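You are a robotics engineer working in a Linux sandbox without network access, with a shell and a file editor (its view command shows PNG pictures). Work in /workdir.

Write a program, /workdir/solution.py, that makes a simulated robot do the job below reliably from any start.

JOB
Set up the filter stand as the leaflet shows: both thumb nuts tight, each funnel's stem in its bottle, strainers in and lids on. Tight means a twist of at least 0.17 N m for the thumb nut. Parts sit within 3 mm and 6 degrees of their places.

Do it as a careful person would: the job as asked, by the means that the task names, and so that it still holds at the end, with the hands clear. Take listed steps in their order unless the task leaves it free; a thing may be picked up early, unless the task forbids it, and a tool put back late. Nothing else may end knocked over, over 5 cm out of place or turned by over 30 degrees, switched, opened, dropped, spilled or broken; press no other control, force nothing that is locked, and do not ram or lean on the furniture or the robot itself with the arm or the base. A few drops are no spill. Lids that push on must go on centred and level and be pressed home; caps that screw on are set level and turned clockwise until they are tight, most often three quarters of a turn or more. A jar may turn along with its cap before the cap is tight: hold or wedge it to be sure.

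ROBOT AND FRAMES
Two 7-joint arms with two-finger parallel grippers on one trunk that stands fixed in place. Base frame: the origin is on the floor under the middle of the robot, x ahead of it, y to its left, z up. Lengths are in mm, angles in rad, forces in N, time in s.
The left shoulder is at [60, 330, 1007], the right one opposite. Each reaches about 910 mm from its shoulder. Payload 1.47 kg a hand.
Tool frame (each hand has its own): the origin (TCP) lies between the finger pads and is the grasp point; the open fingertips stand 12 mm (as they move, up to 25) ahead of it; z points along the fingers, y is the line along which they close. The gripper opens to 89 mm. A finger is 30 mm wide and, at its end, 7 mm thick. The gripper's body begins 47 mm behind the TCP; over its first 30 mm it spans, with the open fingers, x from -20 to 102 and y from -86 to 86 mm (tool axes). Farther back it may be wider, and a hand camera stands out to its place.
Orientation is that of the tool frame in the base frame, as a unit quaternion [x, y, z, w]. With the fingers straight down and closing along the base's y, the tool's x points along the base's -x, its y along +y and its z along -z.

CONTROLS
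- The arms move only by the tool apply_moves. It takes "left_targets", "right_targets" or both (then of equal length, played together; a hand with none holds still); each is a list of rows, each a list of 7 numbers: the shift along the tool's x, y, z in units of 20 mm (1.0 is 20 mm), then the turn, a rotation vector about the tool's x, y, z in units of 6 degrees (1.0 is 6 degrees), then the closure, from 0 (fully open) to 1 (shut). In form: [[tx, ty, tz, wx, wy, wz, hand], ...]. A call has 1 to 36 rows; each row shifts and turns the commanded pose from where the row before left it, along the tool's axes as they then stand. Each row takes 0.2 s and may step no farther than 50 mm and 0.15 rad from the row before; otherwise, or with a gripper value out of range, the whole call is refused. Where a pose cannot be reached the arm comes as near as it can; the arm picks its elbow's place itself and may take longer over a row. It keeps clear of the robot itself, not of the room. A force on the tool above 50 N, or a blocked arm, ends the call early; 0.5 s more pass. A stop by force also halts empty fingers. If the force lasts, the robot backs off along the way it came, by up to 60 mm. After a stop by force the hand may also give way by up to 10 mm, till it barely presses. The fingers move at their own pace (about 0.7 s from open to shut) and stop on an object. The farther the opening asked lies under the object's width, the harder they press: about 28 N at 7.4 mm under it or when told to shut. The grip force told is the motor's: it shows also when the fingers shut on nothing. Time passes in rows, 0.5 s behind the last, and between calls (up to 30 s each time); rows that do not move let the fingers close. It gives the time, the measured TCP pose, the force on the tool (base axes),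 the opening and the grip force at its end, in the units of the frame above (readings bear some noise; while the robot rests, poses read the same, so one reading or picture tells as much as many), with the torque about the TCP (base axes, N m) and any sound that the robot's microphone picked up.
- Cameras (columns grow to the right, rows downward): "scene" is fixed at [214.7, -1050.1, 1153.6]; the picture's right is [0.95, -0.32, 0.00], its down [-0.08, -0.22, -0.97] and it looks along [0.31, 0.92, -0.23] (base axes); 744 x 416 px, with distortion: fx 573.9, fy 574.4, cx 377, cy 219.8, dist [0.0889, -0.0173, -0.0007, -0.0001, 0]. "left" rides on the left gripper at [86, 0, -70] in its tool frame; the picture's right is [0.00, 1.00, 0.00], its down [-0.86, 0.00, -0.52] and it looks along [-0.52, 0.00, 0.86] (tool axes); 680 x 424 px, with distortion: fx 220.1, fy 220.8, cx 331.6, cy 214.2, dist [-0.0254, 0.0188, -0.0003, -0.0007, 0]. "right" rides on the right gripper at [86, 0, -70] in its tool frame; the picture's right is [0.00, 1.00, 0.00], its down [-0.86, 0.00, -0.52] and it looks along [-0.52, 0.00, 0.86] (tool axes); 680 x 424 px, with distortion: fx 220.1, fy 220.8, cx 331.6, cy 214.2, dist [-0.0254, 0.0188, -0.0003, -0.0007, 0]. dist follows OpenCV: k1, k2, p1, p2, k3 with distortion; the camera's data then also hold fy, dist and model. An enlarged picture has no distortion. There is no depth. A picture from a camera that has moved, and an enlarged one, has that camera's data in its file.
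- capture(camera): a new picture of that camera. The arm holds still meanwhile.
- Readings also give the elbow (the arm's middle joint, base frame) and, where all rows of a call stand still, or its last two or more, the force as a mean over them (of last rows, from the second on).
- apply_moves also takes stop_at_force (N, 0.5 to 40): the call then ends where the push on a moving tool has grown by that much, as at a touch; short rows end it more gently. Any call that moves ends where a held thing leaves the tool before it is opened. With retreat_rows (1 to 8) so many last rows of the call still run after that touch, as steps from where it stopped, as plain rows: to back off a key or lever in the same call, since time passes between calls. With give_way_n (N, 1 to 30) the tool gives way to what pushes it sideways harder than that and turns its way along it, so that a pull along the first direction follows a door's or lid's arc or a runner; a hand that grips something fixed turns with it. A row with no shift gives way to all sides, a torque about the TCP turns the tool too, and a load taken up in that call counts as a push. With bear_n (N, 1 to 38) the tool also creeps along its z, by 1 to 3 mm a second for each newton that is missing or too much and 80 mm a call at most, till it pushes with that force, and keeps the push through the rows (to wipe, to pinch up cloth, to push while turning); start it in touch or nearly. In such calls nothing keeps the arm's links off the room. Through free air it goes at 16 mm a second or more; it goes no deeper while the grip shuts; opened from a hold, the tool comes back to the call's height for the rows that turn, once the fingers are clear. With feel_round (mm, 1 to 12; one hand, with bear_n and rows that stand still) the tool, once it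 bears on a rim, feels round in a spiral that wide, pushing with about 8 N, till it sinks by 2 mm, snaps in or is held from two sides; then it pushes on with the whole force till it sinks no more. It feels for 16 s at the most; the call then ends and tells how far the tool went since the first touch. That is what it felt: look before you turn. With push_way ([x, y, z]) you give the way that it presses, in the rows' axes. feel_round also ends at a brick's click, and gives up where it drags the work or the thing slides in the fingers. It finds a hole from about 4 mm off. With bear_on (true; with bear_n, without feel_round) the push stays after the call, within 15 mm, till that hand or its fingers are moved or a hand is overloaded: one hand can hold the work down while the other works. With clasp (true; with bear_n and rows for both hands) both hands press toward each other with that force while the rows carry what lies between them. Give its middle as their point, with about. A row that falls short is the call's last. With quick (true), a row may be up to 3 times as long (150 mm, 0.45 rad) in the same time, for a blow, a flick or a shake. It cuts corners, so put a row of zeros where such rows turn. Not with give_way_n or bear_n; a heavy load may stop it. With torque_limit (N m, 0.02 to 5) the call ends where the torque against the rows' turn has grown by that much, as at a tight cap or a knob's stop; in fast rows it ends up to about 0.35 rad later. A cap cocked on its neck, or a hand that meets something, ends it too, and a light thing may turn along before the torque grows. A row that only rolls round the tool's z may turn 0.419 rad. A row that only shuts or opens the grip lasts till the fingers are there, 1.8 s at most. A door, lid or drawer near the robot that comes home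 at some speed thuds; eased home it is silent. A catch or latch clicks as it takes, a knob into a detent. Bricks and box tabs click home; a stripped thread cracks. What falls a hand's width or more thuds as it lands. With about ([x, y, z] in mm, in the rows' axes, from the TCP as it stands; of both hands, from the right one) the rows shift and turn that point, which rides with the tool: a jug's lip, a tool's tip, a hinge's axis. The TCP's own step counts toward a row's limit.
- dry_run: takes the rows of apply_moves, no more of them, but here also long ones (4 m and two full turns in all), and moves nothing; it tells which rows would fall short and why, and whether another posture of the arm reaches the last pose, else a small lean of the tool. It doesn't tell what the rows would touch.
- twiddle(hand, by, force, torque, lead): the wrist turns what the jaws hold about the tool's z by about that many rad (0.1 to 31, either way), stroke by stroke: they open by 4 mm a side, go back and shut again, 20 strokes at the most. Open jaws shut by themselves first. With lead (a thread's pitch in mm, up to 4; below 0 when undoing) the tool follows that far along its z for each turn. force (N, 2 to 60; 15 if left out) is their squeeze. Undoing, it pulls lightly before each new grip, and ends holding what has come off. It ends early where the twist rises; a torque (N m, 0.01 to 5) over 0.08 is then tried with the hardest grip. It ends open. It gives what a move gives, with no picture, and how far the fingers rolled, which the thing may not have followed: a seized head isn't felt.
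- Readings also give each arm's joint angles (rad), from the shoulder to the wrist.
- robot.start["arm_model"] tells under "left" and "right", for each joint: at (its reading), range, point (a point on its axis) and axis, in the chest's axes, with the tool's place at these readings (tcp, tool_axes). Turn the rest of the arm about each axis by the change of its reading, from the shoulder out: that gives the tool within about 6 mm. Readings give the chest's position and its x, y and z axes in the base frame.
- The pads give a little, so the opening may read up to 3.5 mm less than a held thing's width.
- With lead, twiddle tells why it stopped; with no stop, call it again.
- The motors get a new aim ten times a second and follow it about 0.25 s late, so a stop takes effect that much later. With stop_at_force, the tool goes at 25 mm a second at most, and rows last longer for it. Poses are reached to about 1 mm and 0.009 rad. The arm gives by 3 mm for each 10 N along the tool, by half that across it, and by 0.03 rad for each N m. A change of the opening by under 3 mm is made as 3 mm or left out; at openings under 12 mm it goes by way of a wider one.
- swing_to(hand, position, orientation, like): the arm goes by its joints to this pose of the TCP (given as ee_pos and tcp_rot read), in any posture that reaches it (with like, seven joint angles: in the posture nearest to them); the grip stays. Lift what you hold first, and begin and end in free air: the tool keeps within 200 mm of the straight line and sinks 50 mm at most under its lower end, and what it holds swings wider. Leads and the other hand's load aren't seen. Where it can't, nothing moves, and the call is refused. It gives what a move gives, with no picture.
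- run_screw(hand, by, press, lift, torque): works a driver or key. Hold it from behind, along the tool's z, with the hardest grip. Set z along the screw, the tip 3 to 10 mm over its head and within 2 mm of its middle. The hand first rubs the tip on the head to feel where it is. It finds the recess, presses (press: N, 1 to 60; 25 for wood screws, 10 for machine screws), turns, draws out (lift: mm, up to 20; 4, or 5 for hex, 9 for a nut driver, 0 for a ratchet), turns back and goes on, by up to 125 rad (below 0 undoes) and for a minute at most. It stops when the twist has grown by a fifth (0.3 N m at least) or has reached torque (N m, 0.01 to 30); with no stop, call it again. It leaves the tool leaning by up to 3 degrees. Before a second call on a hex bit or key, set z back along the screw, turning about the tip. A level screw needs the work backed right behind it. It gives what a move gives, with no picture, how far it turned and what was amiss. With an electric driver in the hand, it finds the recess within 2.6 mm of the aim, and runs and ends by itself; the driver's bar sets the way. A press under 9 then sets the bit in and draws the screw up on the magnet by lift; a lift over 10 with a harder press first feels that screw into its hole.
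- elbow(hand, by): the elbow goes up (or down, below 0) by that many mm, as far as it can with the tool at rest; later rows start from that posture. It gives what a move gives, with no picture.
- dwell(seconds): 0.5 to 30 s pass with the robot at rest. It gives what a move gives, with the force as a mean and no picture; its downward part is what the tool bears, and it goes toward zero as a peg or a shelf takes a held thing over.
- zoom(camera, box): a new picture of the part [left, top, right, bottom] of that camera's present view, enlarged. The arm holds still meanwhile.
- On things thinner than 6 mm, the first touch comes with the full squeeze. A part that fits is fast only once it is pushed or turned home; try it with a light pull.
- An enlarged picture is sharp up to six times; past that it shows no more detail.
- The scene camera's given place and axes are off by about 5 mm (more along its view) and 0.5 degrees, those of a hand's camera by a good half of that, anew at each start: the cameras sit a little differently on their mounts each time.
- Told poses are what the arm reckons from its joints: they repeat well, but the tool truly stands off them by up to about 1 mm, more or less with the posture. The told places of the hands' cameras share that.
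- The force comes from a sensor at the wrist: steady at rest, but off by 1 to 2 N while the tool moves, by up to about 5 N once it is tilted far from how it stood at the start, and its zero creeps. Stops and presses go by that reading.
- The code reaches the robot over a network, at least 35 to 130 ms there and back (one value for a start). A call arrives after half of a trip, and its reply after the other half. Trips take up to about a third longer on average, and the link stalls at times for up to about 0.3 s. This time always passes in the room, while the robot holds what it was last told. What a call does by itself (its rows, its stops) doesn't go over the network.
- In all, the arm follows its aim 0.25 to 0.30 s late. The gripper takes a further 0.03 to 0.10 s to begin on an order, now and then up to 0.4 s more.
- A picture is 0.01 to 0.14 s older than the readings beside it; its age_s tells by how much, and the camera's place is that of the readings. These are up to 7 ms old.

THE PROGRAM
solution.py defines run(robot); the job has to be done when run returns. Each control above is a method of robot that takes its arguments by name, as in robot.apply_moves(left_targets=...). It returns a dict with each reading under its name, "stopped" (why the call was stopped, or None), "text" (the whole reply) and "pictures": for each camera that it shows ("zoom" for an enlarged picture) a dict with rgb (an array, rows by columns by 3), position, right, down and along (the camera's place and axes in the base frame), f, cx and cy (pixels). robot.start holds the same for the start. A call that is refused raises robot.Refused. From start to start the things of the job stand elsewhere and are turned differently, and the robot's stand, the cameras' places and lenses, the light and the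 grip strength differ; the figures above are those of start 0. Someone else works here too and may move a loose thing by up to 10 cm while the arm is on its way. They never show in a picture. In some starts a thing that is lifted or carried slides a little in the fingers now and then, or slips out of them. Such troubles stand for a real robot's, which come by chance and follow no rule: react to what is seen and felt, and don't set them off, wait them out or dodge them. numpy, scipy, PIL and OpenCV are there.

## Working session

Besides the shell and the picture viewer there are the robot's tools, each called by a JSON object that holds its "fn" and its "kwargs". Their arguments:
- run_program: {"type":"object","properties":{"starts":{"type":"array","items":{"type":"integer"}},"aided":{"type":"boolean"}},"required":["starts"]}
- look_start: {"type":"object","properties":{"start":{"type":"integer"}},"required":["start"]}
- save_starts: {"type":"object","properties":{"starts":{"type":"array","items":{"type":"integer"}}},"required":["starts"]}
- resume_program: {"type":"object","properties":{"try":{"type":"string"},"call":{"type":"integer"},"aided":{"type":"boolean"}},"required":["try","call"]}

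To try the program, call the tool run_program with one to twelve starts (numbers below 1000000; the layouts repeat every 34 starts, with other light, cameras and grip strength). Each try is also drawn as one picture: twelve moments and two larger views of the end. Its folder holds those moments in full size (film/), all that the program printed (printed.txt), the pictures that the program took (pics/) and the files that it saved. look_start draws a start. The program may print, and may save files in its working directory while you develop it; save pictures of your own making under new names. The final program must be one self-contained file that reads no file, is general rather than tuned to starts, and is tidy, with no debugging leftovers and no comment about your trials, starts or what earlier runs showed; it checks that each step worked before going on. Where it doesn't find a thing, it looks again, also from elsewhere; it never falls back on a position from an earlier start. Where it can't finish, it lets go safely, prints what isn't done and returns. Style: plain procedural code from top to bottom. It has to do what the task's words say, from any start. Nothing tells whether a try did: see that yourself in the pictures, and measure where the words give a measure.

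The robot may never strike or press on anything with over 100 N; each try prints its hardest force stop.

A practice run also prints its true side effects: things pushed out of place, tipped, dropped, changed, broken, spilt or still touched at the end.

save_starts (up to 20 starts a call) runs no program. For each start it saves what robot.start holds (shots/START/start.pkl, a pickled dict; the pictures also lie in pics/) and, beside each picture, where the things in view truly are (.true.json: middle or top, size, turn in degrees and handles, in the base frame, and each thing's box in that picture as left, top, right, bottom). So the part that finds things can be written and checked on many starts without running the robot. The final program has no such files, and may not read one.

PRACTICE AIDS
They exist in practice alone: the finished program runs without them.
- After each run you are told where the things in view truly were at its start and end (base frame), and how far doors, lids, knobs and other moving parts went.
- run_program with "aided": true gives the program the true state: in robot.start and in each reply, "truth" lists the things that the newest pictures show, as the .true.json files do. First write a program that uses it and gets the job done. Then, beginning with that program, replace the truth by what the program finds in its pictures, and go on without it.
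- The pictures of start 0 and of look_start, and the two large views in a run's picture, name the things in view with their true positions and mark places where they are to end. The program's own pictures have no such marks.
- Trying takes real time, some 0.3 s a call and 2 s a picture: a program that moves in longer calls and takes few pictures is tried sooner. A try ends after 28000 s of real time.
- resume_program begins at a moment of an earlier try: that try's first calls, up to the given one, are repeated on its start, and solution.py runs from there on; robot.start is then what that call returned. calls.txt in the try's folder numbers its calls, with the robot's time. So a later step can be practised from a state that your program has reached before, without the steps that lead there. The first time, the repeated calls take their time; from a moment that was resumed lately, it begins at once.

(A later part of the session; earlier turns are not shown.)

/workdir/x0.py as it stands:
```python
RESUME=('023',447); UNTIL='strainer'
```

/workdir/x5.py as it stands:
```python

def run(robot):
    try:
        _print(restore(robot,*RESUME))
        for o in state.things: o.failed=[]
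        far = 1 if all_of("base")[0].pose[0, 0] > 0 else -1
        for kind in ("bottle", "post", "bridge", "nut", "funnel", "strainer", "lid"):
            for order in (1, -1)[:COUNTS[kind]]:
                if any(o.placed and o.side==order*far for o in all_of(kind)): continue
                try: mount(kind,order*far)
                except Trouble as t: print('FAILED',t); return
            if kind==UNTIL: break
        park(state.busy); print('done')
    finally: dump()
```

```bash
cd /workdir; ls; cat dev.py; cat build.sh rs.sh
```

```text
__pycache__
a.out
all.txt
b.out
build.sh
cam.py
dbg.py
dev.py
e1.py
e2.py
e3.py
ed.py
exp_lib.py
failsrange(0_34_2).pkl
failsrange(1_34_2).pkl
lib.py
lint.py
m.py
meas.py
mont.py
pics
prof
rs.sh
runs
sf.py
shots
show.py
solution.py
src
src_v1
st.sh
start0
t1.py
t10.py
t11.py
t12.py
t13.py
t14.py
t15.py
t16.py
t2.py
t20.py
t21.py
t22.py
t23.py
t24.py
t25.py
t26.py
t27.py
t28.py
t3.py
t30.out
t30.py
t31.py
t32.py
t33.py
t33b.py
t33c.py
t33d.py
t34.py
t35.py
t36.py
t4.py
t5.py
t6.py
t7.py
t8.py
t9.py
tags.py
tr.py
v
x0.py
x1.py
x2.py
x3.py
x4.py
x5.py
xq.py


# ======== development wrapper
import pickle as _pk, time as _tm, os as _os, sys as _sys, copy as _cp, traceback as _tb
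LOG=[]; VERBOSE=[True]; EXTRA={'survey':[]}; SHORT=[]
np.set_printoptions(suppress=True,linewidth=250,precision=2)
_out=open('trace.txt','w'); _print=print
def trace(*a): _print(*a,file=_out,flush=True)
def print(*a): trace('!!',*a); _print('@%d'%getattr(state,'n',0),*a)
def pstr(p): return '%s r%s'%(p[:3,3].round(2),(turn_of(p)/DEG).round(2))
_call=call
def call(control,**k):
    try: r=_call(control,**k)
    except Trouble as t: print('REFUSED',t,np.round(k.get('like',0),2),joints_of(k.get('hand',state.busy))); raise
    state.n=getattr(state,'n',0)+1
    ex=[l for l in r['text'].split('\n') if not l.startswith(('left_','right_','time','chest','left joints','right joints','stops so','hardest'))]
    if control not in('zoom','capture'):
        h=k.get('hand') or ('left' if 'left_targets' in k else 'right' if 'right_targets' in k else state.busy or 'right')
        fn=[f.name for f in _tb.extract_stack()[:-1] if f.name not in('drive','glide','slide','<listcomp>')][-1]
        trace('   #%d %.0fs %s %s'%(state.n,r['time'],fn,h[0]),len(k.get(h+'_targets',[])),r[h+'_ee_pos'],'F',r[h+'_force'],'T',r[h+'_torque'],'w',r[h+'_gripper_width'],r[h+'_gripper_force'],'Ey',int(r[h+'_elbow'][1]),'J',np.round(r[h+'_joint angles'],1),ex or '')
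    return r
_make_view=make_view
def make_view(*a,**k):
    v=_make_view(*a,**k); v.n=getattr(state,'n',0); return v
def small(v):
    if not hasattr(v,'copy'):
        v.copy=SimpleNamespace(**{**vars(v),'tint':None,'rgb':cv2.imencode('.jpg',v.rgb,[1,95,cv2.IMWRITE_JPEG_SAMPLING_FACTOR,cv2.IMWRITE_JPEG_SAMPLING_FACTOR_444])[1].ravel()})
    v.copy.pose=v.pose; return v.copy
_T0=_tm.time()
_fit=fit
def fit(kind,pose,views,freedom,others=(),pivot=None,spacing=2.0):
    r=_fit(kind,pose,views,freedom,others,pivot,spacing)
    if not views or QUIET[0]: return r
    LOG.append(dict(kind=kind,start=pose,views=[small(v) for v in views],freedom=np.array(freedom),others=[SimpleNamespace(kind=o.kind,pose=o.pose.copy()) for o in others],k=dict(pivot=pivot,spacing=spacing),result=r))
    fn=[f.name for f in _tb.extract_stack()[:-1] if f.name not in('refit','best_fit','<listcomp>')][-1]
    trace('  fit%d @%d'%(len(LOG)-1,views[-1].n),fn,kind,pstr(r[0]),'d',(r[0]-pose)[:3,3].round(1),'s %.2f w %.2f'%r[1:])
    return r
_look_down=look_down
def look_down(*a,**k):
    v=_look_down(*a,**k); EXTRA['survey']+=[small(x) for x in v]; return v
_choose=plan_move
def plan_move(part,goal):
    t=_tm.time(); r=_choose(part,goal); trace(' grip',r[0][0],'w %d tilt %.0f along %d'%(r[0][1].width,r[0][2]/DEG,r[0][3]),'head %.0f %.0f'%(heading_of(r[1])/DEG,heading_of(r[2])/DEG),'from',pstr(part.pose),'rest',None if r[3] is None else pstr(r[3]),'%.1fs'%(_tm.time()-t)); return r
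_search=search_for
def search_for(part,*a):
    trace('== search @%d'%state.n,part.kind,pstr(part.pose)); checkpoint(('search',part.kind)); r=_search(part,*a); r and print('found',part.kind,middle_of(part.kind,part.pose).round(),'lean %.0f'%(lean_of(part.pose)/DEG)); return r
_match=best_match
def best_match(kind,spot,guesses,views,known):
    QUIET[0]=True; t=_tm.time(); r=_match(kind,spot,guesses,views,known); QUIET[0]=False
    LOG.append(dict(kind=kind,start=r[1],views=[small(v) for v in views],spot=spot,guesses=guesses,others=[SimpleNamespace(kind=o.kind,pose=o.pose.copy()) for o in known],result=(r[1] if r[1] is not None else np.eye(4),r[0],0)))
    trace('  match%d @%d'%(len(LOG)-1,state.n),kind,spot.round(),'s %.2f'%r[0],r[1] is not None and (middle_of(kind,r[1]).round(),round(lean_of(r[1])/DEG)),'%.0fs'%(_tm.time()-t)); return r
QUIET=[False]
_lih=look_in_hand
def look_in_hand(hand,part):
    a=part.in_hand; _lih(hand,part); D=part.in_hand@inverse(a); trace(' inhand',(carry(D,(0,0,12))-(0,0,12)).round(2),(turn_of(D)/DEG).round(2))
_insert=insert
def insert(hand,part,side,place):
    _insert(hand,part,side,place); trace(' depth',(part.pose-seat_of(part.kind,side))[:3,3].round(2))
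def checkpoint(tag):
    d={k:v for k,v in vars(state).items() if k not in('robot','reading','lens')}
    d['lens']={h:SimpleNamespace(**{**vars(v),'rgb':v.rgb.shape}) for h,v in state.lens.items()}
    if 'old_edges' in d: CK['maps']=(d.pop('old_edges').astype(np.float16),d.pop('bare'))
    CK[state.n]=_pk.dumps((tag,d))
CK={}
def restore(robot,run,n):
    import glob
    ck=_pk.load(open(glob.glob('/workdir/runs/%s*/ck.pkl'%run)[0],'rb')); tag,d=_pk.loads(ck[n])
    if 'maps' in ck: state.old_edges,state.bare=ck['maps'][0].astype(np.float32),ck['maps'][1]
    vars(state).update(d); state.robot=robot; state.reading=robot.start
    for v in state.lens.values(): v.rgb=np.zeros(v.rgb,np.uint8)
    for o in state.things: vars(o).update({**vars(thing(o.kind,o.pose)),**vars(o)}); o.placed|=o.kind=='base'
    return tag
_mount=mount
def mount(kind,side):
    trace('=====',kind,side,'@%d'%state.n,'real %.0f cpu %.0f rss %d'%(_tm.time()-_T0,_tm.process_time(),__import__('resource').getrusage(0).ru_maxrss/1000)); checkpoint(('mount',kind,side)); _mount(kind,side)
_screw=screw_down
def screw_down(hand,nut,*a):
    trace('== screw @%d'%state.n); checkpoint(('screw',hand,*a)); _screw(hand,nut,*a)
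def dump():
    _pk.dump((LOG,EXTRA),open('log.pkl','wb')); _pk.dump(CK,open('ck.pkl','wb'))
NAMES={'filter stand base':'base','funnel bridge':'bridge','square post':'post','catch bottle':'bottle','plastic funnel':'funnel','cone strainer':'strainer','strainer lid':'lid','thumb nut':'nut','funnel rack':'rack'}
def true_things(tr):
    return [thing(NAMES[t['name']],upright(t['centre'][0],t['centre'][1],t['foot_top_z'][0],t['yaw']*DEG)) for t in tr if t['name'] in NAMES]
_run=run
def run(robot):
    try: _run(robot)
    finally: dump()
#!/bin/bash
# build.sh            -> final ; build.sh dev [extra.py] -> with dev wrapper
cd /workdir
if [ -z "$1" ]; then cat src/[1-9]*.py > solution.py; else cat src/[1-9]*.py dev.py $2 > solution.py; fi
python3 -m py_compile solution.py && wc -l solution.py
#!/bin/bash
# rs.sh run n [until] [extras]: build a resume program
echo "RESUME=('$1',$2); UNTIL='${3:-lid}'" > /workdir/x0.py; /workdir/build.sh dev "${4-xq.py} x5.py x0.py"
```

```bash
cd /workdir; wc -l src/*; cat src/10_head.py src/20_shapes.py
```

```text
   23 src/10_head.py
  186 src/20_shapes.py
  153 src/30_fit.py
  230 src/40_arm.py
  318 src/50_plan.py
   60 src/60_look.py
  169 src/65_find.py
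  157 src/70_survey.py
  272 src/80_job.py
   33 src/90_run.py
 1601 total
"""Sets up the filter stand in the leaflet's order: bottles, posts, bridge, nuts, funnels, strainers, lids.

Lengths are in mm, angles in rad. A pose is a 4 x 4 matrix; a part's own frame has its origin
under the middle of its foot and z up.
"""
import collections
import functools
import itertools
import operator
from types import SimpleNamespace

import cv2
import numpy as np
from scipy import ndimage, optimize
from scipy.spatial import distance
from scipy.spatial.transform import Rotation

DEG = np.pi / 180
UP = np.array([0.0, 0.0, 1.0])
HANDS = ("left", "right")
TABLE = 740.0
first = operator.itemgetter(0)


# ---------------------------------------------------------------- poses

def frame(position=(0, 0, 0), turn=(0, 0, 0)):
    pose = np.eye(4)
    pose[:3, :3] = Rotation.from_rotvec(np.array(turn, float)).as_matrix()
    pose[:3, 3] = position
    return pose


def upright(x, y, z, yaw=0.0):
    return frame((x, y, z), (0, 0, yaw))


def inverse(pose):
    return np.linalg.inv(pose)


def carry(pose, points):
    return np.asarray(points, float) @ pose[:3, :3].T + pose[:3, 3]


def shifted(pose, shift):
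    return frame(shift) @ pose


def turned(pose, turn, point):
    return frame(point, turn) @ frame(-np.asarray(point, float)) @ pose


def turn_of(pose):
    return Rotation.from_matrix(pose[:3, :3]).as_rotvec()


def yaw_of(pose):
    return np.arctan2(pose[1, 0], pose[0, 0])


def lean_of(pose):
    return np.arccos(np.clip(pose[2, 2], -1, 1))


def wrap(angle, period=2 * np.pi):
    return (angle + period / 2) % period - period / 2


def norm(vectors):
    return np.linalg.norm(vectors, axis=-1)


# ---------------------------------------------------------------- shapes of the parts

def lathe(levels, x=0.0, y=0.0, solid=True):
    """A round body or hole; levels are (z, radius)."""
    z, radius = np.array(levels, float).T
    return SimpleNamespace(round=True, z=z, a=radius, b=radius, at=np.array([x, y, 0.0]), solid=solid)


def prism(levels, x=0.0, y=0.0, solid=True):
    """A four-sided body or hole; levels are (z, half length, half width)."""
    z, a, b = np.array(levels, float).T
    return SimpleNamespace(round=False, z=z, a=a, b=b, at=np.array([x, y, 0.0]), solid=solid)


POST_X, BOTTLE_X = 88.0, 36.0
SHAPES = {
    "base": [prism([(0, 108, 48), (24, 108, 48)])]
    + [lathe([(18, 24.6), (23, 24.6), (24, 25.6)], s * BOTTLE_X, solid=False) for s in (-1, 1)]
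    + [prism([(6, 7.2, 7.2), (23, 7.2, 7.2), (24, 8.2, 8.2)], s * POST_X, solid=False) for s in (-1, 1)],
    "bridge": [prism([(0, 106, 29), (12, 106, 29)])]
    + [lathe([(0, 23.2), (11, 23.2), (12, 24.2)], s * BOTTLE_X, solid=False) for s in (-1, 1)]
    + [lathe([(0, 4.7), (11, 4.7), (12, 5.7)], s * POST_X, solid=False) for s in (-1, 1)],
    "bottle": [lathe([(0, 24), (64, 24), (78, 11.3), (92, 11.3)]), lathe([(78, 9.3), (92, 9.3)], solid=False)],
    "post": [prism([(0, 6.95, 6.95), (146.5, 6.95, 6.95)]), lathe([(146.5, 3.85), (169, 3.85), (170, 2.9)])],
    "nut": [lathe([(0, 12.2), (13, 12.2)]), lathe([(0, 4.2), (13, 4.2)], solid=False)],
    "funnel": [lathe([(0, 3.5), (34, 3.7), (64, 22.7), (68.3, 22.7)]), lathe([(68.3, 27), (82, 27)]),
               lathe([(34, 2.6), (69.5, 21.3), (69.6, 24.4), (81, 24.4), (82, 25.3)], solid=False)],
    "strainer": [lathe([(0, 2), (32, 20.5)]), lathe([(32, 24), (40.3, 24)]), lathe([(40.3, 27), (51, 27)]),
                 lathe([(1, 1.6), (33.2, 19.4), (33.4, 22), (51, 23.3)], solid=False)],
    "lid": [lathe([(0, 22), (6, 22)]), lathe([(6, 27), (9.5, 27), (12, 7), (26.6, 7)])],
    "block": [prism([(0, 55, 45), (26, 55, 45)])],
    "rack": [prism([(0, 78, 78), (78, 78, 78)])]
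    + [lathe([(72, 23.5), (78, 23.5)], 40 * s, 40 * t, solid=False) for s in (-1, 1) for t in (-1, 1)],
}

# The edges of one fully open finger that stand out against the table, in the tool frame.
FINGER_EDGES = np.array([[(-10, 44.4, 10.15), (10, 44.4, 10.15)], [(-14.5, 44.4, -8), (-14.5, 44.4, 7)],
                         [(14.1, 47.4, 11.13), (14.1, 50.4, 11.13)], [(16, 51.3, 0), (16, 51.3, 9)]])


def height_of(kind):
    return max(body.z[-1] for body in SHAPES[kind])


def middle_of(kind, pose):
    return carry(pose, (0, 0, height_of(kind) / 2))


def depth_in(body, points):
    """About how deep the points lie in a body; below zero outside of it."""
    x, y, z = np.moveaxis(points - body.at, -1, 0)
    a, b = np.interp(z, body.z, body.a), np.interp(z, body.z, body.b)
    side = a - np.hypot(x, y) if body.round else np.minimum(a - abs(x), b - abs(y))
    beyond = 0 if body.solid else 1.0
    return np.minimum(side, np.minimum(z - body.z[0], body.z[-1] - z) + beyond)


def hidden(kind, points, eye):
    """Which points (in a part's frame) that part hides from the eye."""
    way = eye - points
    way /= norm(way)[:, None]
    samples = points[:, None] + way[:, None] * (0.6 * 1.13 ** np.arange(48))[:, None]
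    inside = np.zeros(samples.shape[:2], bool)
    for body in SHAPES[kind]:
        if body.solid:
            inside |= depth_in(body, samples) > 0.12
        else:
            inside &= depth_in(body, samples) < -0.12
    return inside.any(axis=1)


def outline(kind, eye, spacing):
    """Points and directions of the edges that a part shows to an eye given in its frame."""
    points, ways = [], []

    def line(p, q):
        count = max(1, int(norm(q - p) / spacing))
        if norm(q - p) > 2:
            points.append(p + np.outer((np.arange(count) + 0.5) / count, q - p))
            ways.append(np.tile((q - p) / norm(q - p), (count, 1)))

    if kind == "fingers":
        for ends in np.vstack([FINGER_EDGES, FINGER_EDGES * (1, -1, 1)]):
            line(*ends)
        return np.vstack(points), np.vstack(ways)
    for body in SHAPES[kind]:
        if body.round:
            offset = eye - body.at
            for z, radius in zip(body.z, body.a):
                angle = np.linspace(0, 2 * np.pi, max(10, int(2 * np.pi * radius / spacing)), endpoint=False)
                points.append(body.at + np.c_[radius * np.cos(angle), radius * np.sin(angle), z + 0 * angle])
                ways.append(np.c_[-np.sin(angle), np.cos(angle), 0 * angle])
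            for i in range(len(body.z) - 1 if body.solid else 0):
                slope = (body.a[i + 1] - body.a[i]) / (body.z[i + 1] - body.z[i])
                cosine = (body.a[i] + slope * (offset[2] - body.z[i])) / (norm(offset[:2]) + 1e-6)
                for sign in (-1, 1) if abs(cosine) < 1 else ():
                    angle = np.arctan2(offset[1], offset[0]) + sign * np.arccos(cosine)
                    line(*[body.at + (body.a[j] * np.cos(angle), body.a[j] * np.sin(angle), body.z[j])
                           for j in (i, i + 1)])
        else:
            corners = [[body.at + (s * a, t * b, z) for s, t in ((1, 1), (-1, 1), (-1, -1), (1, -1))]
                       for z, a, b in zip(body.z, body.a, body.b)]
            for i, k in itertools.product(range(len(corners)), range(4)):
                line(corners[i][k - 1], corners[i][k])
                if i:
                    line(corners[i - 1][k], corners[i][k])
    points, ways = np.vstack(points), np.vstack(ways)
    seen = ~hidden(kind, points, eye)
    return points[seen], ways[seen]


def tip_reach(width):
    """How far the fingertips stand ahead of the TCP at this opening."""
    return np.sqrt(55.0 ** 2 - (width / 2 - 9.0) ** 2) - 30.0


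def hand_boxes(width):
    """The camera and the gripper as boxes (low corner, high corner) in the tool frame."""
    tip, half = tip_reach(width), width / 2
    boxes = [((60, -24, -105), (104, 24, -55)), ((-38, -62, -200), (38, 62, -62)), ((-20, -45, -62), (20, 45, -47)),
             ((-56, -22, -132), (-38, 22, -77))]
    for sign in (-1, 1):
        for x, inner, outer, back, front in ((15, 0, 8, 22, 0), (15, 0, 13, 42, 22), (14, 2, 28, 62, 40),
                                             (16, -half + 10, 40, 95, 58)):
            y = sorted((sign * (half + inner), sign * (half + outer)))
            boxes.append(((-x, y[0], tip - back), (x, y[1], tip - front)))
    return np.array(boxes, float)


def behind_boxes(boxes, points, eye):
    way = (points - eye)[:, None]
    way = np.where(abs(way) < 1e-9, 1e-9, way)
    low, high = (boxes[:, 0] - eye) / way, (boxes[:, 1] - eye) / way
    enter, leave = np.minimum(low, high).max(axis=2), np.maximum(low, high).min(axis=2)
    return ((enter < leave) & (enter < 1) & (leave > 0)).any(axis=1)
```

```bash
cd /workdir; cat src/30_fit.py src/40_arm.py
```

```text
# ---------------------------------------------------------------- fitting shapes to pictures

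def project(view, points):
    """Pixels and depths of points of the room."""
    local = carry(inverse(view.pose), points)
    depth = local[..., 2]
    x, y = np.moveaxis(local[..., :2] / np.maximum(depth, 1.0)[..., None], -1, 0)
    k1, k2, p1, p2, k3 = view.dist
    r2 = np.minimum(x * x + y * y, 4.0)
    gain = 1 + r2 * (k1 + r2 * (k2 + r2 * k3))
    u = x * gain + 2 * p1 * x * y + p2 * (r2 + 2 * x * x)
    v = y * gain + p1 * (r2 + 2 * y * y) + 2 * p2 * x * y
    pixels = np.stack([view.fx * u + view.cx, view.fy * v + view.cy], axis=-1)
    return np.where(depth[..., None] > 10, pixels, -1e4), depth


def sample(image, pixels):
    return cv2.remap(image, pixels.astype(np.float32), None, cv2.INTER_LINEAR)


def make_view(picture, correction, tool=None, width=0.0):
    told = np.eye(4)
    told[:3] = np.c_[picture["right"], picture["down"], picture["along"], picture["position"]]
    told[:3, :3] = Rotation.from_matrix(told[:3, :3]).as_matrix()
    return SimpleNamespace(told=told, pose=told @ correction, tool=tool, width=width, rgb=picture["rgb"],
                           fx=picture["f"], fy=picture.get("fy", picture["f"]), cx=picture["cx"], cy=picture["cy"],
                           dist=picture.get("dist", (0, 0, 0, 0, 0)), tint=None)


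def slopes_of(view):
    """The picture's colour slopes along its columns and rows, and the slope that mere grain gives."""
    smooth = cv2.GaussianBlur(view.rgb.astype(np.float32), (0, 0), 1.0)
    light = cv2.blur(smooth.mean(axis=2), (31, 31))[..., None] + 40
    du, dv = (cv2.Scharr(smooth, cv2.CV_32F, i, 1 - i) / (32 * light) for i in (1, 0))
    return du, dv, max(0.004, 3 * np.percentile(norm(du[::3, ::3]), 40))


def in_sight(view, points, others=()):
    """Which points the picture shows, neither behind the gripper nor behind one of the other parts."""
    pixels, _ = project(view, points)
    size = np.array(view.rgb.shape[1::-1])
    seen = ((pixels > 3) & (pixels < size - 4)).all(axis=1)
    eye = view.pose[:3, 3]
    if view.tool is not None:
        local = inverse(view.tool)
        seen &= ~behind_boxes(hand_boxes(view.width)[1:], carry(local, points), carry(local, eye))
    for other in others:
        local = inverse(other.pose)
        if seen.any():
            seen[seen] = ~hidden(other.kind, carry(local, points[seen]), carry(local, eye))
    return seen


def find_edges(view, slopes, kind, pose, reach, others, spacing):
    """For each visible point of a part's outline: the picture's edges within reach across it.

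    Gives the points, the direction in the room in which each is measured, the edges' offsets (mm), their weights,
    the size of a pixel there and how many points crowd there; None if the part is out of sight.
    """
    points, ways = outline(kind, carry(inverse(pose), view.pose[:3, 3]), spacing)
    points, ways = carry(pose, points), ways @ pose[:3, :3].T
    across = np.cross(ways, points - view.pose[:3, 3])
    seen = in_sight(view, points, others) & (norm(across) > 0.15 * norm(points - view.pose[:3, 3]))
    if seen.sum() < 8:
        return None
    points, ways, across = points[seen], ways[seen], across[seen] / norm(across[seen])[:, None]
    pixels, _ = project(view, points)
    along = project(view, points + 0.1 * ways)[0] - pixels
    along /= norm(along)[:, None]
    normal = along[:, ::-1] * (1, -1)
    scale = ((project(view, points + 0.1 * across)[0] - pixels) * normal).sum(axis=1) * 10
    normal, scale = normal * np.sign(scale)[:, None], abs(scale)
    count = int(min(120, reach * np.median(scale))) + 4
    steps = np.arange(-count, count + 1)
    du, dv, grain = slopes
    line = pixels[:, None] + steps[:, None] * normal[:, None]
    gu, gv = [sum(sample(d, line + t * along[:, None]) for t in (-1.5, 0, 1.5)) / 3 for d in (du, dv)]
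    strength = norm(gu * normal[:, None, :1] + gv * normal[:, None, 1:])
    askew = norm(gu * along[:, None, :1] + gv * along[:, None, 1:])
    before, here, after = strength[:, :-2], strength[:, 1:-1], strength[:, 2:]
    weight = here ** 2 / (here ** 2 + grain ** 2 + 6 * askew[:, 1:-1] ** 2) * (0.6 + 0.4 * here / (here + 6 * grain))
    weight *= (here > before) & (here >= after)
    offset = steps[1:-1] + 0.5 * (before - after) / np.minimum(before - 2 * here + after, -1e-9)
    best = np.argsort(-weight, axis=1)[:, :int(5 + reach)]
    weight, offset = np.take_along_axis(weight, best, 1), np.take_along_axis(offset, best, 1)
    crowd = np.exp(-0.5 * (distance.cdist(pixels, pixels) / (2.5 * scale)) ** 2).sum(axis=0)
    return points, across, np.where(weight > 0, offset, 0) / scale[:, None], weight, 1 / scale, crowd


def agreement(moves, offset, weight, width):
    """How well each outline point, moved across by so much, lies on an edge of the picture."""
    return weight * np.exp(-0.5 * ((offset - moves[..., None]) / width[:, None]) ** 2)


def fit(kind, pose, views, freedom, others=(), pivot=None, spacing=2.0):
    """The pose near the given one at which a part's outline lies best on the pictures' edges.

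    freedom has a row (shift, turn) for each way in which the part may be off, as long as it may be off.
    Gives the pose, the share of the visible outline that lies on edges, and a warier share,
    in which lines that crowd count once and a short outline counts for little.
    """
    freedom = np.array(freedom, float)
    pivot = carry(pose, (0, 0, height_of(kind))) if pivot is None else pivot
    random, pictures = np.random.default_rng(0), [(view, slopes_of(view)) for view in views]
    start, total, score, wary = pose, np.zeros(len(freedom)), 0.0, 0.0
    size = np.mean(norm(carry(pose, outline(kind, np.array([90.0, 0, 400]), 6)[0]) - pivot))
    reach = (norm(freedom[:, :3]) + 1.3 * size * norm(freedom[:, 3:])).max() * 1.3
    for stage, widths in enumerate(((1.0, 0.7), (0.6, 0.4), (0.3, 0.25, 0.2))):
        found = [find_edges(*picture, kind, pose, (reach, 3.0, 1.5)[stage], others, spacing * (1.5, 1, 1)[stage])
                 for picture in pictures]
        found = [edges for edges in found if edges is not None]
        if not found:
            return start, 0.0, 0.0
        columns = min(edges[2].shape[1] for edges in found)
        points, across, pixel, crowd = (np.concatenate([edges[i] for edges in found]) for i in (0, 1, 4, 5))
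        offset, weight = (np.vstack([edges[i][:, :columns] for edges in found]) for i in (2, 3))
        centre = pivot + total @ freedom[:, :3]
        effect = np.c_[across, np.cross(points - centre, across)] @ freedom.T
        trials = np.zeros((1, len(freedom)))
        if stage == 0:
            trials = np.vstack([trials, random.uniform(-1, 1, (400 * len(freedom), len(freedom)))])
            trials[1::2] *= 0.5
            blur = np.hypot(max(0.8, reach / 10), 0.6 * pixel)
            grid = np.linspace(-reach * 1.5, reach * 1.5, 121)
            table = agreement(np.tile(grid[:, None], (1, len(points))), offset, weight, blur).max(axis=2)
            index = np.clip(np.rint((trials @ effect.T - grid[0]) / (grid[1] - grid[0])), 0, 120).astype(int)
            trials = trials[np.argsort(-table[index, np.arange(len(points))].sum(axis=1))[:10]]
        elif stage == 1:
            nudge = 1.0 / np.maximum(abs(effect).mean(axis=0) * 1.5, 1.0)
            trials = np.vstack([trials, np.diag(nudge), -np.diag(nudge)])
        for width in np.repeat(widths, 3):
            blur = np.hypot(width, 0.5 * pixel)
            match = agreement(trials @ effect.T, offset, weight, blur)
            pull = match / (match.sum(axis=2, keepdims=True) + 0.1) * weight / blur[:, None] ** 2
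            stiffness = np.einsum("ni,tn,nj->tij", effect, pull.sum(axis=2), effect, optimize=True)
            force = (pull * offset).sum(axis=2) @ effect - 4 * total
            trials = np.linalg.solve(stiffness + 4 * np.eye(len(freedom)), force[..., None])[..., 0]
        matches = agreement(trials @ effect.T, offset, weight, blur).max(axis=2)
        scores = matches.mean(axis=1)
        step = trials[scores.argmax()] @ freedom
        total = total + trials[scores.argmax()]
        pose = shifted(turned(pose, step[3:], centre), step[:3])
        score, wary = scores.max(), (matches[scores.argmax()] / crowd).sum() / ((1 / crowd).sum() + 12)
    return pose, score, wary


def free(x=0.0, y=0.0, z=0.0, roll=0.0, pitch=0.0, yaw=0.0, axes=np.eye(4)):
    """Rows of freedom for fit: shifts (mm) along and turns (degrees) about the axes of a pose."""
    rows = np.diag([x, y, z, roll * DEG, pitch * DEG, yaw * DEG])
    rows = rows[rows.any(axis=1)]
    return np.c_[rows[:, :3] @ axes[:3, :3].T, rows[:, 3:] @ axes[:3, :3].T]


# ---------------------------------------------------------------- the arms

class Trouble(Exception):
    """A step did not work."""


state = SimpleNamespace()


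def call(control, **arguments):
    try:
        reply = getattr(state.robot, control)(**arguments)
    except state.robot.Refused as refusal:
        raise Trouble(f"{control} was refused ({refusal})") from refusal
    if "left_ee_pos" in reply:
        state.reading = reply
    return reply


def tool_of(hand):
    pose = frame(state.reading[hand + "_ee_pos"])
    pose[:3, :3] = Rotation.from_quat(state.reading[hand + "_tcp_rot"]).as_matrix()
    return pose


def width_of(hand):
    return state.reading[hand + "_gripper_width"]


def force_of(hand):
    return np.array(state.reading[hand + "_force"])


def twist_of(hand):
    return state.reading[hand + "_torque"][2]


def joints_of(hand):
    return np.array(state.reading[hand + "_joint angles"])


def tool_pose(position, heading, tilt=0.0):
    """Fingers down, the camera on the side of the heading, and the fingers leaning that way by tilt."""
    return frame(position, (0, 0, heading)) @ np.diag([1.0, -1.0, -1.0, 1.0]) @ frame(turn=(0, tilt, 0))


def heading_of(tool):
    return np.arctan2(tool[0, 1], -tool[1, 1])


def shoulder(hand):
    return state.chest + state.model[hand]["point"][0]


def bearing(hand, point):
    x, y, _ = point - shoulder(hand)
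    return np.arctan2(y, x)


def forward(hand, joints):
    """The tool's pose, the joints' axes and a point on each."""
    model = state.model[hand]
    axes, points = np.array(model["axis"]), np.array(model["point"])
    turns = Rotation.from_rotvec(axes * (joints - model["at"])[:, None]).as_matrix()
    turn, shift = np.eye(3), state.chest
    for i in range(7):
        own_shift = points[i] - turns[i] @ points[i]
        axes[i], points[i] = turn @ axes[i], turn @ points[i] + shift
        turn, shift = turn @ turns[i], shift + turn @ own_shift
    pose = np.eye(4)
    pose[:3, :3], pose[:3, 3] = turn @ np.array(model["tool_axes"]).T, turn @ model["tcp"] + shift
    return pose, axes, points


def follow(hand, joints, goal, rounds=2, twist=None):
    """Joint angles for a pose by least change, as the arm finds them, or with the upper arm rolled to twist."""
    for _ in range(rounds):
        pose, axes, points = forward(hand, joints)
        effect = np.vstack([np.cross(axes, pose[:3, 3] - points).T / 300, axes.T])
        error = np.r_[(goal[:3, 3] - pose[:3, 3]) / 300, turn_of(goal @ inverse(pose))]
        if twist is not None:
            effect, error = np.vstack([effect, np.eye(7)[2]]), np.r_[error, twist - joints[2]]
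        step = effect.T @ np.linalg.solve(effect @ effect.T + 1e-4 * np.eye(len(error)), error)
        joints = joints + step / max(1.0, abs(step).max() / 0.4)
    return joints


def postures_along(hand, joints, poses):
    return list(itertools.accumulate(poses, functools.partial(follow, hand), initial=joints))


def posture(hand, goal):
    """The wanted joint angles at a pose: the elbow up, and the left one off the side wall."""
    mirror = -1 if hand == "left" else 1
    azimuth = bearing(hand, goal[:3, 3])
    seed = np.array([mirror * azimuth, 0.4, 0, 1.5, 0, 1.0, -mirror * wrap(heading_of(goal) - azimuth)])
    level = follow(hand, seed, goal, 10, twist=0.0)
    return follow(hand, level, goal, 3, twist=-np.clip(level[1], -0.5, 0.5) if hand == "left" else 0.0)


def supple(hand, joints):
    """Whether the joints are inside their ranges and the wrist is away from its singular posture."""
    low, high = np.array(state.model[hand]["range"]).T
    return ((joints > low + 0.1) & (joints < high - 0.1)).all() and abs(joints[4]) < 1.7 and joints[5] > 0.17


def comfortable(hand, joints, goal):
    """Whether these joint angles reach the pose with room to move."""
    off = inverse(goal) @ forward(hand, joints)[0]
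    return norm(off[:3, 3]) < 3 and norm(turn_of(off)) < 0.02 and 0.47 < joints[3] < 2.9 and supple(hand, joints)


def stretch(hand, tool):
    """How far the wrist is from the shoulder; the arm spans 635 at the most."""
    way = tool[:3, 3] - 247 * tool[:3, 2] - shoulder(hand)
    along = way @ tool[:3, 2]
    return np.hypot(along, norm(way - along * tool[:3, 2]) - 76)


def within_reach(hand, tool, limit=625.0):
    """The pose, drawn level toward the shoulder as far as the arm's length asks."""
    for _ in range(4):
        azimuth = bearing(hand, tool[:3, 3])
        excess = max(0.0, stretch(hand, tool) - limit)
        tool = shifted(tool, -excess * np.array([np.cos(azimuth), np.sin(azimuth), 0]))
    return tool


def between(hand, start, goal, step=40.0, turn=0.14, wrist=None):
    """Poses from start to goal; from its last joint's angle on, the wrist rolls the way that its range allows."""
    azimuths = [bearing(hand, pose[:3, 3]) for pose in (start, goal)]
    rolls = [wrap(heading_of(pose) - azimuth) for pose, azimuth in zip((start, goal), azimuths)]
    if wrist is not None:
        wrist *= 1 if hand == "left" else -1
        rolls[0] = wrist + wrap(rolls[0] - wrist)
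    headings = np.add(azimuths, rolls)
    if abs(wrap(headings[1] - headings[0])) < 0.2:
        headings[1] = headings[0] + wrap(headings[1] - headings[0])
    leans = [inverse(tool_pose(pose[:3, 3], heading)) @ pose for pose, heading in zip((start, goal), headings)]
    change, roll = turn_of(inverse(leans[0]) @ leans[1]), headings[1] - headings[0]
    shift = goal[:3, 3] - start[:3, 3]
    count = int(np.ceil(max(norm(shift) / step, np.hypot(roll, norm(change)) / turn, 1)))
    return [tool_pose(start[:3, 3] + t * shift, headings[0] + t * roll) @ leans[0] @ frame(turn=t * change)
            for t in np.arange(1, count + 1) / count]


def rows_for(start, poses, closure):
    steps = [inverse(a) @ b for a, b in zip([start] + poses, poses)]
    return [[*map(float, step[:3, 3] / 20), *map(float, turn_of(step) / (6 * DEG)), closure] for step in steps]


def steps_to(start, goal, step):
    """Poses along the straight line from start to the position of goal."""
    shift = (goal - start)[:3, 3]
    count = int(np.ceil(norm(shift) / step - 0.01))
    return [shifted(start, shift * (i + 1) / count) for i in range(count)]


def check_hold(hand):
    part = state.held[hand]
    if part and width_of(hand) < part.grip.width - 5.5:
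        part.pose, part.lost, state.held[hand] = tool_of(hand) @ part.in_hand, True, None
        raise Trouble(f"the {part.kind} is out of the fingers")


def drive(hand, poses, **options):
    """Moves through the poses; tells why the move was stopped, or None.

    Rows go on from the commanded pose, of which state.aim keeps track.
    """
    rows = rows_for(state.aim[hand], poses, state.closure[hand])
    size = int(np.ceil(len(rows) / np.ceil(len(rows) / 36)))
    for i in range(0, len(rows), size):
        stopped = call("apply_moves", **{hand + "_targets": rows[i:i + size]}, **options)["stopped"]
        if stopped:
            break
    off = inverse(poses[-1]) @ tool_of(hand)
    share = 1.0 if stopped or norm(off[:3, 3]) > 7 else 0.0 if options else 0.4
    state.aim[hand] = poses[-1] @ frame(share * off[:3, 3], share * turn_of(off))
    check_hold(hand)
    return stopped


def glide(hand, poses, **options):
    """Moves through poses at which nothing should be met."""
    if drive(hand, poses + poses[-1:], **options) or norm(force_of(hand)) > 14:
        raise Trouble(f"the {hand} hand met something")
    if norm((tool_of(hand) - poses[-1])[:3, 3]) > 15:
        raise Trouble(f"the {hand} hand did not get there")


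def slide(hand, goal, step=30.0, **options):
    """Moves straight to a pose near by."""
    glide(hand, between(hand, state.aim[hand], goal, step, 0.1), **options)


def settle(hand, goal, point=(0, 0, 15), tolerance=0.5):
    """Moves to a pose near by and corrects until a point that rides with the tool is right above its place."""
    for _ in range(3):
        slide(hand, goal)
        if norm((carry(goal, point) - carry(tool_of(hand), point))[:2]) < tolerance:
            break


def closure_for(width):
    return float(np.clip(1 - width / 88.8, 0, 1))


def set_opening(hand, *widths):
    """Takes the fingers through these openings, a row for each."""
    state.closure[hand] = closure_for(widths[-1])
    call("apply_moves", **{hand + "_targets": [[0.0] * 6 + [closure_for(width)] for width in widths]})


def swing(hand, joints):
    """Takes the arm by its joints to these angles; where that is refused, by rows along the same way."""
    start = joints_of(hand)
    pieces = int((abs(joints - start) / np.r_[[0.9] * 6, 1.5]).max()) + 1
    for last, stop in itertools.pairwise(np.linspace(start, joints, pieces + 1)):
        pose = forward(hand, stop)[0]
        try:
            stopped = call("swing_to", hand=hand, position=pose[:3, 3].tolist(), like=stop.tolist(),
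                           orientation=Rotation.from_matrix(pose[:3, :3]).as_quat().tolist())["stopped"]
        except Trouble:
            stopped = drive(hand, [forward(hand, angles)[0] for angles in np.linspace(last, stop, 36)])
        state.aim[hand] = tool_of(hand)
        check_hold(hand)
        if stopped:
            raise Trouble(f"the {hand} arm met something")
```

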